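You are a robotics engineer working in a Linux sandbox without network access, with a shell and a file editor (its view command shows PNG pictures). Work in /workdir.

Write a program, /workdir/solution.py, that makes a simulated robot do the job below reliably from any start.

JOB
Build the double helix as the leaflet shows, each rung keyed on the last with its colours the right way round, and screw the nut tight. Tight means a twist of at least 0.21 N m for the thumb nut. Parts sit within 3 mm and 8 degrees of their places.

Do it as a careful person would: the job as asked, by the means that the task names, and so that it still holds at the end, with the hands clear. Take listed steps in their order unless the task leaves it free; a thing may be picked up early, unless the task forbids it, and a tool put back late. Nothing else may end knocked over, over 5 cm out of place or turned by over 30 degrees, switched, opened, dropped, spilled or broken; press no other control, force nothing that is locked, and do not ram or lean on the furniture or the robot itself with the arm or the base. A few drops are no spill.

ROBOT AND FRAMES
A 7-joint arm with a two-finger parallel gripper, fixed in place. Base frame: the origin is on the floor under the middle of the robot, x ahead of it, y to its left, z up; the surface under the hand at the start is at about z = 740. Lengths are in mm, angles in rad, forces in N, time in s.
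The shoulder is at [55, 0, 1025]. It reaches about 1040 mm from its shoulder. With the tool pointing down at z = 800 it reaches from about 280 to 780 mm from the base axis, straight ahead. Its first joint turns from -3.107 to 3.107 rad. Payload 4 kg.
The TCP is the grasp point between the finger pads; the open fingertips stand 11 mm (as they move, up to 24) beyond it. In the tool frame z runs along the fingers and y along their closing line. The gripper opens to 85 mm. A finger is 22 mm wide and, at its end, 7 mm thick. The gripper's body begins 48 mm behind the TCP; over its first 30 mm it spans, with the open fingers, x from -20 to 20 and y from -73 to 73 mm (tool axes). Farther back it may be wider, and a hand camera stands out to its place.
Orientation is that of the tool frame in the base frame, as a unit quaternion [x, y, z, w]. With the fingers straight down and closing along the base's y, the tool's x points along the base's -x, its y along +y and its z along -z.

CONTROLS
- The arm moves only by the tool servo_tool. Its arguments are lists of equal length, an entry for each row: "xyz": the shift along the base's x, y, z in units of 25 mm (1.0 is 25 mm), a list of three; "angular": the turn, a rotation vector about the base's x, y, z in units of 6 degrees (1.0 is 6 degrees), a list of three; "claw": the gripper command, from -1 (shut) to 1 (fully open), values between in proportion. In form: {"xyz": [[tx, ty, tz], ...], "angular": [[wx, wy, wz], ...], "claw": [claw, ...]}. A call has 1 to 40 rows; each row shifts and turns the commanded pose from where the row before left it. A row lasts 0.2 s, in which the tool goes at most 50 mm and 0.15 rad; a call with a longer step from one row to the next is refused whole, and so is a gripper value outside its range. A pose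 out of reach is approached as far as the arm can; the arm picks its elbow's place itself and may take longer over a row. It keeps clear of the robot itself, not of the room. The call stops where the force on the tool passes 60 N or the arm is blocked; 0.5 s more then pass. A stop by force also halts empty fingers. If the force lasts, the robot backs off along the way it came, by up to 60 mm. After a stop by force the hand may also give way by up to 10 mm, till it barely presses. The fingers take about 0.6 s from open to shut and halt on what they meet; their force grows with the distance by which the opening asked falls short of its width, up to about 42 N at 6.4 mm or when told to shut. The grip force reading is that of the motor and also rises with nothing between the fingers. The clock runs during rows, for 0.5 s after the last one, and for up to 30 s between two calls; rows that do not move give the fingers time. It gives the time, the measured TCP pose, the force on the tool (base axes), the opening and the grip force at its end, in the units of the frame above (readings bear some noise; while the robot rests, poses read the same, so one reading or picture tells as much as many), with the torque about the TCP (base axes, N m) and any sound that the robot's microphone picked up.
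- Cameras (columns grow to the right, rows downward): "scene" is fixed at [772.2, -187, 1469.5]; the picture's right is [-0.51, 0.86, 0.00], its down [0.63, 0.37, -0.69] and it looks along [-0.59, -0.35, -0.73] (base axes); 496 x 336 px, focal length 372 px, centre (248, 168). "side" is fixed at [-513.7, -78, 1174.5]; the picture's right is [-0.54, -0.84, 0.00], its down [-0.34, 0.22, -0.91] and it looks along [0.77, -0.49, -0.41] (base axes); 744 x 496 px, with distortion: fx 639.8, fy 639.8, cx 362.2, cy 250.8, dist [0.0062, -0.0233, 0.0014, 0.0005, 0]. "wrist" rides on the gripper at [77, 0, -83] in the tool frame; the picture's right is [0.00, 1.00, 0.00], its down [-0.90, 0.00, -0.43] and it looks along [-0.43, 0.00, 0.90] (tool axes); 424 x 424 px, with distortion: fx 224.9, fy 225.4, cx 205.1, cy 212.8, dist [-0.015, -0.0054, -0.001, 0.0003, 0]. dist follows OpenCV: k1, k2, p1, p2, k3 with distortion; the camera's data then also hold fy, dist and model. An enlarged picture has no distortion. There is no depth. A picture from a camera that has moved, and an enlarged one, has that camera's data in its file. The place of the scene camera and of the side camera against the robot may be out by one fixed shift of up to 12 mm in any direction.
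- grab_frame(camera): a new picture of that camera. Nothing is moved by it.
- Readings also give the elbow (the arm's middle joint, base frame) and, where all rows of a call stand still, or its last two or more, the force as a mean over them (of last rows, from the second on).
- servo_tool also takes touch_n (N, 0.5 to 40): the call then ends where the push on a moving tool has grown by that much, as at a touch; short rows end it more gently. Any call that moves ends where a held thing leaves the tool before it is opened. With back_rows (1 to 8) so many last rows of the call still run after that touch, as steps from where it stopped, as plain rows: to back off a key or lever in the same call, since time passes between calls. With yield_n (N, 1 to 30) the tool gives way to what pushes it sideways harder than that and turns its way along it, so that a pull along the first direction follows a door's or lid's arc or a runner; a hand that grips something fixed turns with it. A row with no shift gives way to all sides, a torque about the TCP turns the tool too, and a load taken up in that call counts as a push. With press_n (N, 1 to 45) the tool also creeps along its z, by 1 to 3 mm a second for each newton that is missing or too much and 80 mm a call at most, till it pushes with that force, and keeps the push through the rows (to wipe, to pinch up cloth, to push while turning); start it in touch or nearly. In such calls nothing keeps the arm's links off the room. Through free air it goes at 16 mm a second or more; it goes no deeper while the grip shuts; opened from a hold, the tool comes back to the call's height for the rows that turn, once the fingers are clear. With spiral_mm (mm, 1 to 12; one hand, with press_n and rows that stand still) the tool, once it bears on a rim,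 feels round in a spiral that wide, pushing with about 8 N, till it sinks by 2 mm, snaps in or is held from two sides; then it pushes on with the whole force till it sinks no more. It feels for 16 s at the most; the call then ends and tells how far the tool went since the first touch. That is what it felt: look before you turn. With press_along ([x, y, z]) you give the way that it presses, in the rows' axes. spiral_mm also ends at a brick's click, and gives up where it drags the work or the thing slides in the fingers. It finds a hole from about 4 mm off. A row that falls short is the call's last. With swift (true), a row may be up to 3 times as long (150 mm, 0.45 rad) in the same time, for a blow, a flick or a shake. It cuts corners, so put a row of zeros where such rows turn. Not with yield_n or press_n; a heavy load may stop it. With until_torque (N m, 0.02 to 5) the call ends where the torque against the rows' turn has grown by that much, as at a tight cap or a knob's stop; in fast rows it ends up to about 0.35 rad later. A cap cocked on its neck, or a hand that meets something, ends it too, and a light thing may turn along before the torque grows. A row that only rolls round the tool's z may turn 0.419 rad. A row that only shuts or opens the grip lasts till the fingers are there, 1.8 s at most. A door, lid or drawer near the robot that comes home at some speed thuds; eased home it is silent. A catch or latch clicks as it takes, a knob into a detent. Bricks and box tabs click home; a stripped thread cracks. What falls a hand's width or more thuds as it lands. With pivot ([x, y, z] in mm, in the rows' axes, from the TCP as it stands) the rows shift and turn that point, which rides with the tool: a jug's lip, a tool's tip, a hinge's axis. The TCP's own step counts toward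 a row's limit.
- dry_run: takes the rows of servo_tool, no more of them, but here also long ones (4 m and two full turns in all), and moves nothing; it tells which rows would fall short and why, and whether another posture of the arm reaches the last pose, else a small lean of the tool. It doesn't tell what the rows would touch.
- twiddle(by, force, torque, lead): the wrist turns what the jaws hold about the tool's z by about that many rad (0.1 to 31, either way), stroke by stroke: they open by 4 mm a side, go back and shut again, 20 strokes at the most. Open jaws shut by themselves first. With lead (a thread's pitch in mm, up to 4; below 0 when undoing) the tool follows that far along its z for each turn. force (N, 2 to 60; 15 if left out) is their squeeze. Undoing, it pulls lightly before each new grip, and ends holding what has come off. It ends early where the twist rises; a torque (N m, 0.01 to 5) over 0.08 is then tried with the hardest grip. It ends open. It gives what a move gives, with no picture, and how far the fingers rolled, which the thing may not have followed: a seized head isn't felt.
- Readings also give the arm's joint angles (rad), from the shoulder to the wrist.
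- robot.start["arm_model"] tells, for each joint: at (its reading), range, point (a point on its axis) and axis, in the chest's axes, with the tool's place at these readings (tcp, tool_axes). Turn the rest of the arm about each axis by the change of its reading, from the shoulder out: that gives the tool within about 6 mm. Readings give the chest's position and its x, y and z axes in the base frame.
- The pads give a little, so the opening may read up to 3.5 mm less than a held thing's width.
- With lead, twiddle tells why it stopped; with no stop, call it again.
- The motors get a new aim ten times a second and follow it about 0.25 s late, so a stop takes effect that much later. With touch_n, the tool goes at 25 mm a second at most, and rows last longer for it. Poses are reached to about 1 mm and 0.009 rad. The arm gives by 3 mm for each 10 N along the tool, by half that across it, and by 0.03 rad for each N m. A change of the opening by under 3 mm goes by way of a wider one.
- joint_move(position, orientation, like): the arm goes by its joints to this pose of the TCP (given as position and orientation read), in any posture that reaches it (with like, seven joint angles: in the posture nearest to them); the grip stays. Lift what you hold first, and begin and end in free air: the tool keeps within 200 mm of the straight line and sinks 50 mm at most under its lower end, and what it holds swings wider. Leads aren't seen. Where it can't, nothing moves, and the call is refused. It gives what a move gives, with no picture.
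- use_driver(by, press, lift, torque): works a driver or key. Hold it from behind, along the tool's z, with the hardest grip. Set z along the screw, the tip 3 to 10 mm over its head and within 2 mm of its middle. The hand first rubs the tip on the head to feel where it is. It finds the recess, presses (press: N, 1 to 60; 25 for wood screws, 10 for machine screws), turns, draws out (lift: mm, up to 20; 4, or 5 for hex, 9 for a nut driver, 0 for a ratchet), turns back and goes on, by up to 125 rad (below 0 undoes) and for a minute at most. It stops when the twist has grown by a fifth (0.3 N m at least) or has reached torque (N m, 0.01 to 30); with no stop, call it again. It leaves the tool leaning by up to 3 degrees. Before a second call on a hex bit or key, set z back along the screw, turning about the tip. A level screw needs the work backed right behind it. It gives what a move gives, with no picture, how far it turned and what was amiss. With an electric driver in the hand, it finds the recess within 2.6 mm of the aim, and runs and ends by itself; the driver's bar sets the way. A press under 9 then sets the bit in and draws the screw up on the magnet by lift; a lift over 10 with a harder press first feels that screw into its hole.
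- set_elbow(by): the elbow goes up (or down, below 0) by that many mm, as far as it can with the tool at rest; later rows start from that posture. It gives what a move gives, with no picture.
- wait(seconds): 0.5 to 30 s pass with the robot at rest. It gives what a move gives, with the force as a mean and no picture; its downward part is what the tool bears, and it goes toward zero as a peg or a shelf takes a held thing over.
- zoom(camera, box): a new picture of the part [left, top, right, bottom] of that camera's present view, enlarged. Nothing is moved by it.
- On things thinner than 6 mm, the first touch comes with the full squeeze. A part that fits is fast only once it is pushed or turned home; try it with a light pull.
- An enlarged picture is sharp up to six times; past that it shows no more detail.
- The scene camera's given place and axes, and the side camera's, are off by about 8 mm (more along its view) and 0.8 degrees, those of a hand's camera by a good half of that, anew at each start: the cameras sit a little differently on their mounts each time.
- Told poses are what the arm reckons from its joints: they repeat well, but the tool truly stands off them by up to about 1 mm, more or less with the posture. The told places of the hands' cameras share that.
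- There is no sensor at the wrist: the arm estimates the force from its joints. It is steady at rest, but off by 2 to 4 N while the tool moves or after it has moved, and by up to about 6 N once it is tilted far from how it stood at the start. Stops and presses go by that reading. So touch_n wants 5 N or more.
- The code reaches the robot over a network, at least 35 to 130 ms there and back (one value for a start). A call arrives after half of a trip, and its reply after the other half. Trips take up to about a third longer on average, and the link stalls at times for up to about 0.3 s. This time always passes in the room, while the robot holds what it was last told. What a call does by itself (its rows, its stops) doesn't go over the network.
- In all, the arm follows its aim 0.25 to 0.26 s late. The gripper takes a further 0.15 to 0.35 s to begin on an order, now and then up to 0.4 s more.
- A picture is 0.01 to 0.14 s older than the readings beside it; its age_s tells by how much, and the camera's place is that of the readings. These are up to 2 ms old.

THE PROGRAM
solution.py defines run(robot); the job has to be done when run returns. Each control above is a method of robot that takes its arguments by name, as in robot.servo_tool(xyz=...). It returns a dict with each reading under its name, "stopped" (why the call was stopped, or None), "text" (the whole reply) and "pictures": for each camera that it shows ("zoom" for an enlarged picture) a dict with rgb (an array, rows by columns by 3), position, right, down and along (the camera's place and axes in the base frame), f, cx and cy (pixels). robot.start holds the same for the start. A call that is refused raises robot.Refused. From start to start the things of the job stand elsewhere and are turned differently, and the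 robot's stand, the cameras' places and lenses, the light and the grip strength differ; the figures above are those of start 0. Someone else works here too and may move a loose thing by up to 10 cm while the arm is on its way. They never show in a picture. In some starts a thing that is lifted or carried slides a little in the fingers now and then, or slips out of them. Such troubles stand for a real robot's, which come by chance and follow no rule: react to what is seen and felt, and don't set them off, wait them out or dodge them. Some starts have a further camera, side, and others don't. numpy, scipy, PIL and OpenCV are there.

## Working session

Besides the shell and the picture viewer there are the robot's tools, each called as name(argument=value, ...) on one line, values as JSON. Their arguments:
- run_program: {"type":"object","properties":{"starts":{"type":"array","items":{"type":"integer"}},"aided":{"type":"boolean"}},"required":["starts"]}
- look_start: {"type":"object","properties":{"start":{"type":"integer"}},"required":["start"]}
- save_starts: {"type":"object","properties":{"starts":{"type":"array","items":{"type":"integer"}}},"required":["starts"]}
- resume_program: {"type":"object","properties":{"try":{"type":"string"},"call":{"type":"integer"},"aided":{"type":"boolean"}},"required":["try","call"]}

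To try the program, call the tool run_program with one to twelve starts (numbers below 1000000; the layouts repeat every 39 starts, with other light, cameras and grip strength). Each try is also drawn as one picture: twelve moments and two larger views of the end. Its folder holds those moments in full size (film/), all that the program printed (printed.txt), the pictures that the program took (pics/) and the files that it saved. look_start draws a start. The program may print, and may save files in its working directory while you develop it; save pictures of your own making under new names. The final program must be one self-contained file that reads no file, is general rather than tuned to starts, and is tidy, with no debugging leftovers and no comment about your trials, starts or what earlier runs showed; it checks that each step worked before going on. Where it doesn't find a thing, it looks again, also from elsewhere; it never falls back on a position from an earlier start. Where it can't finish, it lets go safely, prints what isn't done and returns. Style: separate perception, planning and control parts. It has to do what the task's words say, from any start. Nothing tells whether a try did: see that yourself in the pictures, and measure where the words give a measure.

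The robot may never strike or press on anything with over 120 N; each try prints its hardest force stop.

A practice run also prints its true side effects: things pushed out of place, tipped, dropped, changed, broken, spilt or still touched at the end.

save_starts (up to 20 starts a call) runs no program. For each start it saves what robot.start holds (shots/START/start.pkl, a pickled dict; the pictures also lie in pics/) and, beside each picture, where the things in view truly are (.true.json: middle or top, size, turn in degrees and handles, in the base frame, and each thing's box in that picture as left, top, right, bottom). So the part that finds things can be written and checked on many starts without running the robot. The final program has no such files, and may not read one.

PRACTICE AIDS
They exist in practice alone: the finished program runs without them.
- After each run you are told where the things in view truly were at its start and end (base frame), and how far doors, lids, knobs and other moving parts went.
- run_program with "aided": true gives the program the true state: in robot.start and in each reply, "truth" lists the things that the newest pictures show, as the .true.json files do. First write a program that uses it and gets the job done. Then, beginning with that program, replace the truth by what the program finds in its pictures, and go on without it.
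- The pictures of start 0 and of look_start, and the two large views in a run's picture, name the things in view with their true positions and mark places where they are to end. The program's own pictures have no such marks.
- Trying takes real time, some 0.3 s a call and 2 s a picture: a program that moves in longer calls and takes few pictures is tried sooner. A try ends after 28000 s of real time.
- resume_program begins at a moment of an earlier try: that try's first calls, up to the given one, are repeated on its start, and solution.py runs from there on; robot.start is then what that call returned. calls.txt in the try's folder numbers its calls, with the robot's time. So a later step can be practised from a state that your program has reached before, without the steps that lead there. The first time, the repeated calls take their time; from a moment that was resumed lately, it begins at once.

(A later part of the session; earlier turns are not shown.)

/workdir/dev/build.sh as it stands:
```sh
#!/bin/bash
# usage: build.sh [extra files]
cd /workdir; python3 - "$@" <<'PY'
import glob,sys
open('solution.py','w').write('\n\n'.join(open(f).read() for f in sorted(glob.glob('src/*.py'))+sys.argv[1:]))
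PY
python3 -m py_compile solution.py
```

resume_program(try="030_start5", call=999)

```text
start 5: the program ran to its end; ended at 2020 s after 142 calls; force stops 0; side effects: none; picture: runs/031_start5/film.png
truly, at the start (base frame, mm): helix stand middle [441.0, -276.0, 847.0], turned -118.0 degrees; red and yellow rung middle [330.0, -101.0, 752.0], turned -71.0 degrees; green and blue rung middle [120.0, -368.0, 753.0], turned 152.0 degrees; red and yellow rung middle [342.0, -376.0, 753.0], turned -46.0 degrees; green and blue rung middle [521.0, 59.0, 753.0], turned 125.0 degrees; green and blue rung middle [233.0, -224.0, 753.0], turned -41.0 degrees; red and yellow rung middle [565.0, -216.0, 753.0], turned 132.0 degrees; green and blue rung middle [183.0, -287.0, 753.0], turned 144.0 degrees; red and yellow rung middle [308.0, -478.0, 753.0], turned -35.0 degrees; red and yellow rung middle [646.0, -158.0, 753.0], turned -43.0 degrees; green and blue rung middle [420.0, -49.0, 753.0], turned -39.0 degrees; thumb nut middle [655.0, -5.0, 749.0], turned 130.0 degrees; helix leaflet middle [586.0, -519.0, 873.0], turned -145.0 degrees
truly, at the end (base frame, mm): helix stand middle [441.0, -276.0, 847.0], turned -118.0 degrees; red and yellow rung middle [442.0, -276.0, 914.0], turned 170.0 degrees; green and blue rung middle [441.0, -276.0, 829.0], turned 170.0 degrees; red and yellow rung middle [442.0, -276.0, 897.0], turned -46.0 degrees; green and blue rung middle [441.0, -276.0, 846.0], turned -154.0 degrees; green and blue rung middle [442.0, -276.0, 880.0], turned 98.0 degrees; red and yellow rung middle [442.0, -276.0, 778.0], turned -118.0 degrees; green and blue rung middle [442.0, -276.0, 795.0], turned -82.0 degrees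; red and yellow rung middle [442.0, -276.0, 812.0], turned 134.0 degrees; red and yellow rung middle [441.0, -276.0, 863.0], turned 62.0 degrees; green and blue rung middle [442.0, -276.0, 931.0], turned 26.0 degrees; thumb nut middle [441.0, -276.0, 949.0], turned 75.0 degrees; helix leaflet middle [586.0, -519.0, 873.0], turned -145.0 degrees
. 0. 0.] F[-1.9, 0.0, -1.7] o48.1 j[ 0.3  0.8  0.7  1.7 -0.6  0.9  0.4]   [494.91 0.78 0.70 -0.14]
#26 neighbours #27 measure measure nut 0.98 <0.6 -0.3 0.1|-0.0 0.0 -0.1> 0.00
shut t1797 <540.7 -55.7 765.9|-0.4 -0.2 -14.9> e[-0.2  0.4  0.2] F[-0.8, -0.6, -0.6] o30.8 j[ 0.3  0.9  0.7  1.7 -0.7  0.8  0.5]  
#28 held held 1.00 <-0.4 -0.3 26.0|0.5 -0.2 -14.9>
travel True t1804 <441.5 -275.7 1024.1|-0.6 -0.4 -35.7> e[0. 0. 0.] F[-0.2, 0.0, -2.4] o30.8 j[-0.   0.5  1.   1.4 -0.4  1.4  0.4]   [561.69 1.31 0.97 -0.01]
#29 held held 0.98 <-0.3 -0.3 25.8|0.4 -0.4 -14.8>
#30 stand stand 0.91 0.81 <440.5 -275.9 739.7|-0.1 -0.0 -117.8>
top rung 0.91 <-0.3 0.2 -0.6|-0.3 -0.1 -0.0>
#31 held held 0.98 <-0.3 -0.0 26.0|0.5 -0.2 -14.9>
over tip t1809 <441.4 -276.4 983.2|-0.6 -0.4 -35.9> e[ 0.2 -0.2  0.2] F[-1.0, 0.0, -1.0] o30.8 j[-0.   0.6  1.   1.5 -0.5  1.3  0.4]   <0.6 -0.4 0.5|-0.2 -0.1 0.1>
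#32 held held 0.97 <0.0 -0.1 26.1|0.3 -0.1 -14.8>
threaded t1810 <440.9 -276.3 973.0|-0.2 -0.1 -36.2> e[-0.1 -0.4  1.8] F[-1.1, 0.5, 3.9] o30.8 j[-0.   0.6  1.   1.6 -0.5  1.3  0.4]   207.22
#33 nut_on_rod nut on rod 0.97 <0.2 0.0 205.7|0.1 0.0 125.4>
nut 205.69 t1833 <440.6 -276.4 971.9|0.4 0.3 144.1> e[0. 0. 0.] F[-1.1, -1.6, -1.2] o46.5 j[ 0.1  0.7  1.3  1.6 -0.7  1.4 -2.5]  ['fingers rolled: 6.283', 'strokes: 3']
#34 nut_on_rod nut on rod 0.98 <0.3 0.1 203.5|-0.0 0.0 124.9>
nut 203.51 t1893 <440.8 -276.1 969.3|0.6 0.0 176.3> e[0. 0. 0.] F[-1.6, -0.1, -0.5] o46.0 j[-0.   0.6  0.9  1.6 -0.5  1.2 -2.2]  ['fingers rolled: 12.008', 'strokes: 5']
#35 nut_on_rod nut on rod 0.97 <0.4 0.1 201.2|0.1 -0.0 125.4>
nut 201.23 t1953 <441.2 -275.9 966.6|0.4 -0.6 -151.2> e[0. 0. 0.] F[-0.6, -0.1, -0.7] o44.9 j[-0.2  0.5  0.7  1.6 -0.3  1.2 -1.7]  ['fingers rolled: 12.008', 'strokes: 5']
!! t2006 <440.8 -276.4 965.1|0.2 -0.8 -78.3> e[0. 0. 0.] F[-0.6, 0.8, -1.1] o44.9 j[-0.3  0.5  0.6  1.6 -0.3  1.2 -0.5] the twist at the wrist rose to the torque asked for ['fingers rolled: 8.046', 'strokes: 6']
#36 nut_on_rod nut on rod 0.98 <0.0 0.1 199.7|0.1 -0.0 106.4>
nut 199.74 t2006 <440.8 -276.4 965.1|0.2 -0.8 -78.3> e[0. 0. 0.] F[-0.6, 0.8, -1.1] o44.9 j[-0.3  0.5  0.6  1.6 -0.3  1.2 -0.5] the twist at the wrist rose to the torque asked for ['fingers rolled: 8.046', 'strokes: 6']
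!! t2018 <440.7 -275.9 965.2|0.2 -0.2 -82.3> e[0. 0. 0.] F[-1.5, -1.1, -1.9] o44.9 j[-0.3  0.5  0.6  1.6 -0.3  1.2 -0.6] the twist at the wrist rose to the torque asked for ['fingers rolled: 0.017', 'strokes: 2']
tight True 10
```

```bash
cd /workdir && rm -rf src_v2 && cp -r src src_v2 && dev/build.sh dev/dbg.py && ls runs/022_start6 runs/022_start6/film | head -40
```

```text
runs/022_start6:
calls.txt
film
film.png
pics
printed.txt
snaps.pkl
solution.py

runs/022_start6/film:
00_0s.png
01_21s.png
02_59s.png
03_87s.png
04_113s.png
05_148s.png
06_204s.png
07_257s.png
08_318s.png
09_396s.png
10_518s.png
11_734s.png
```

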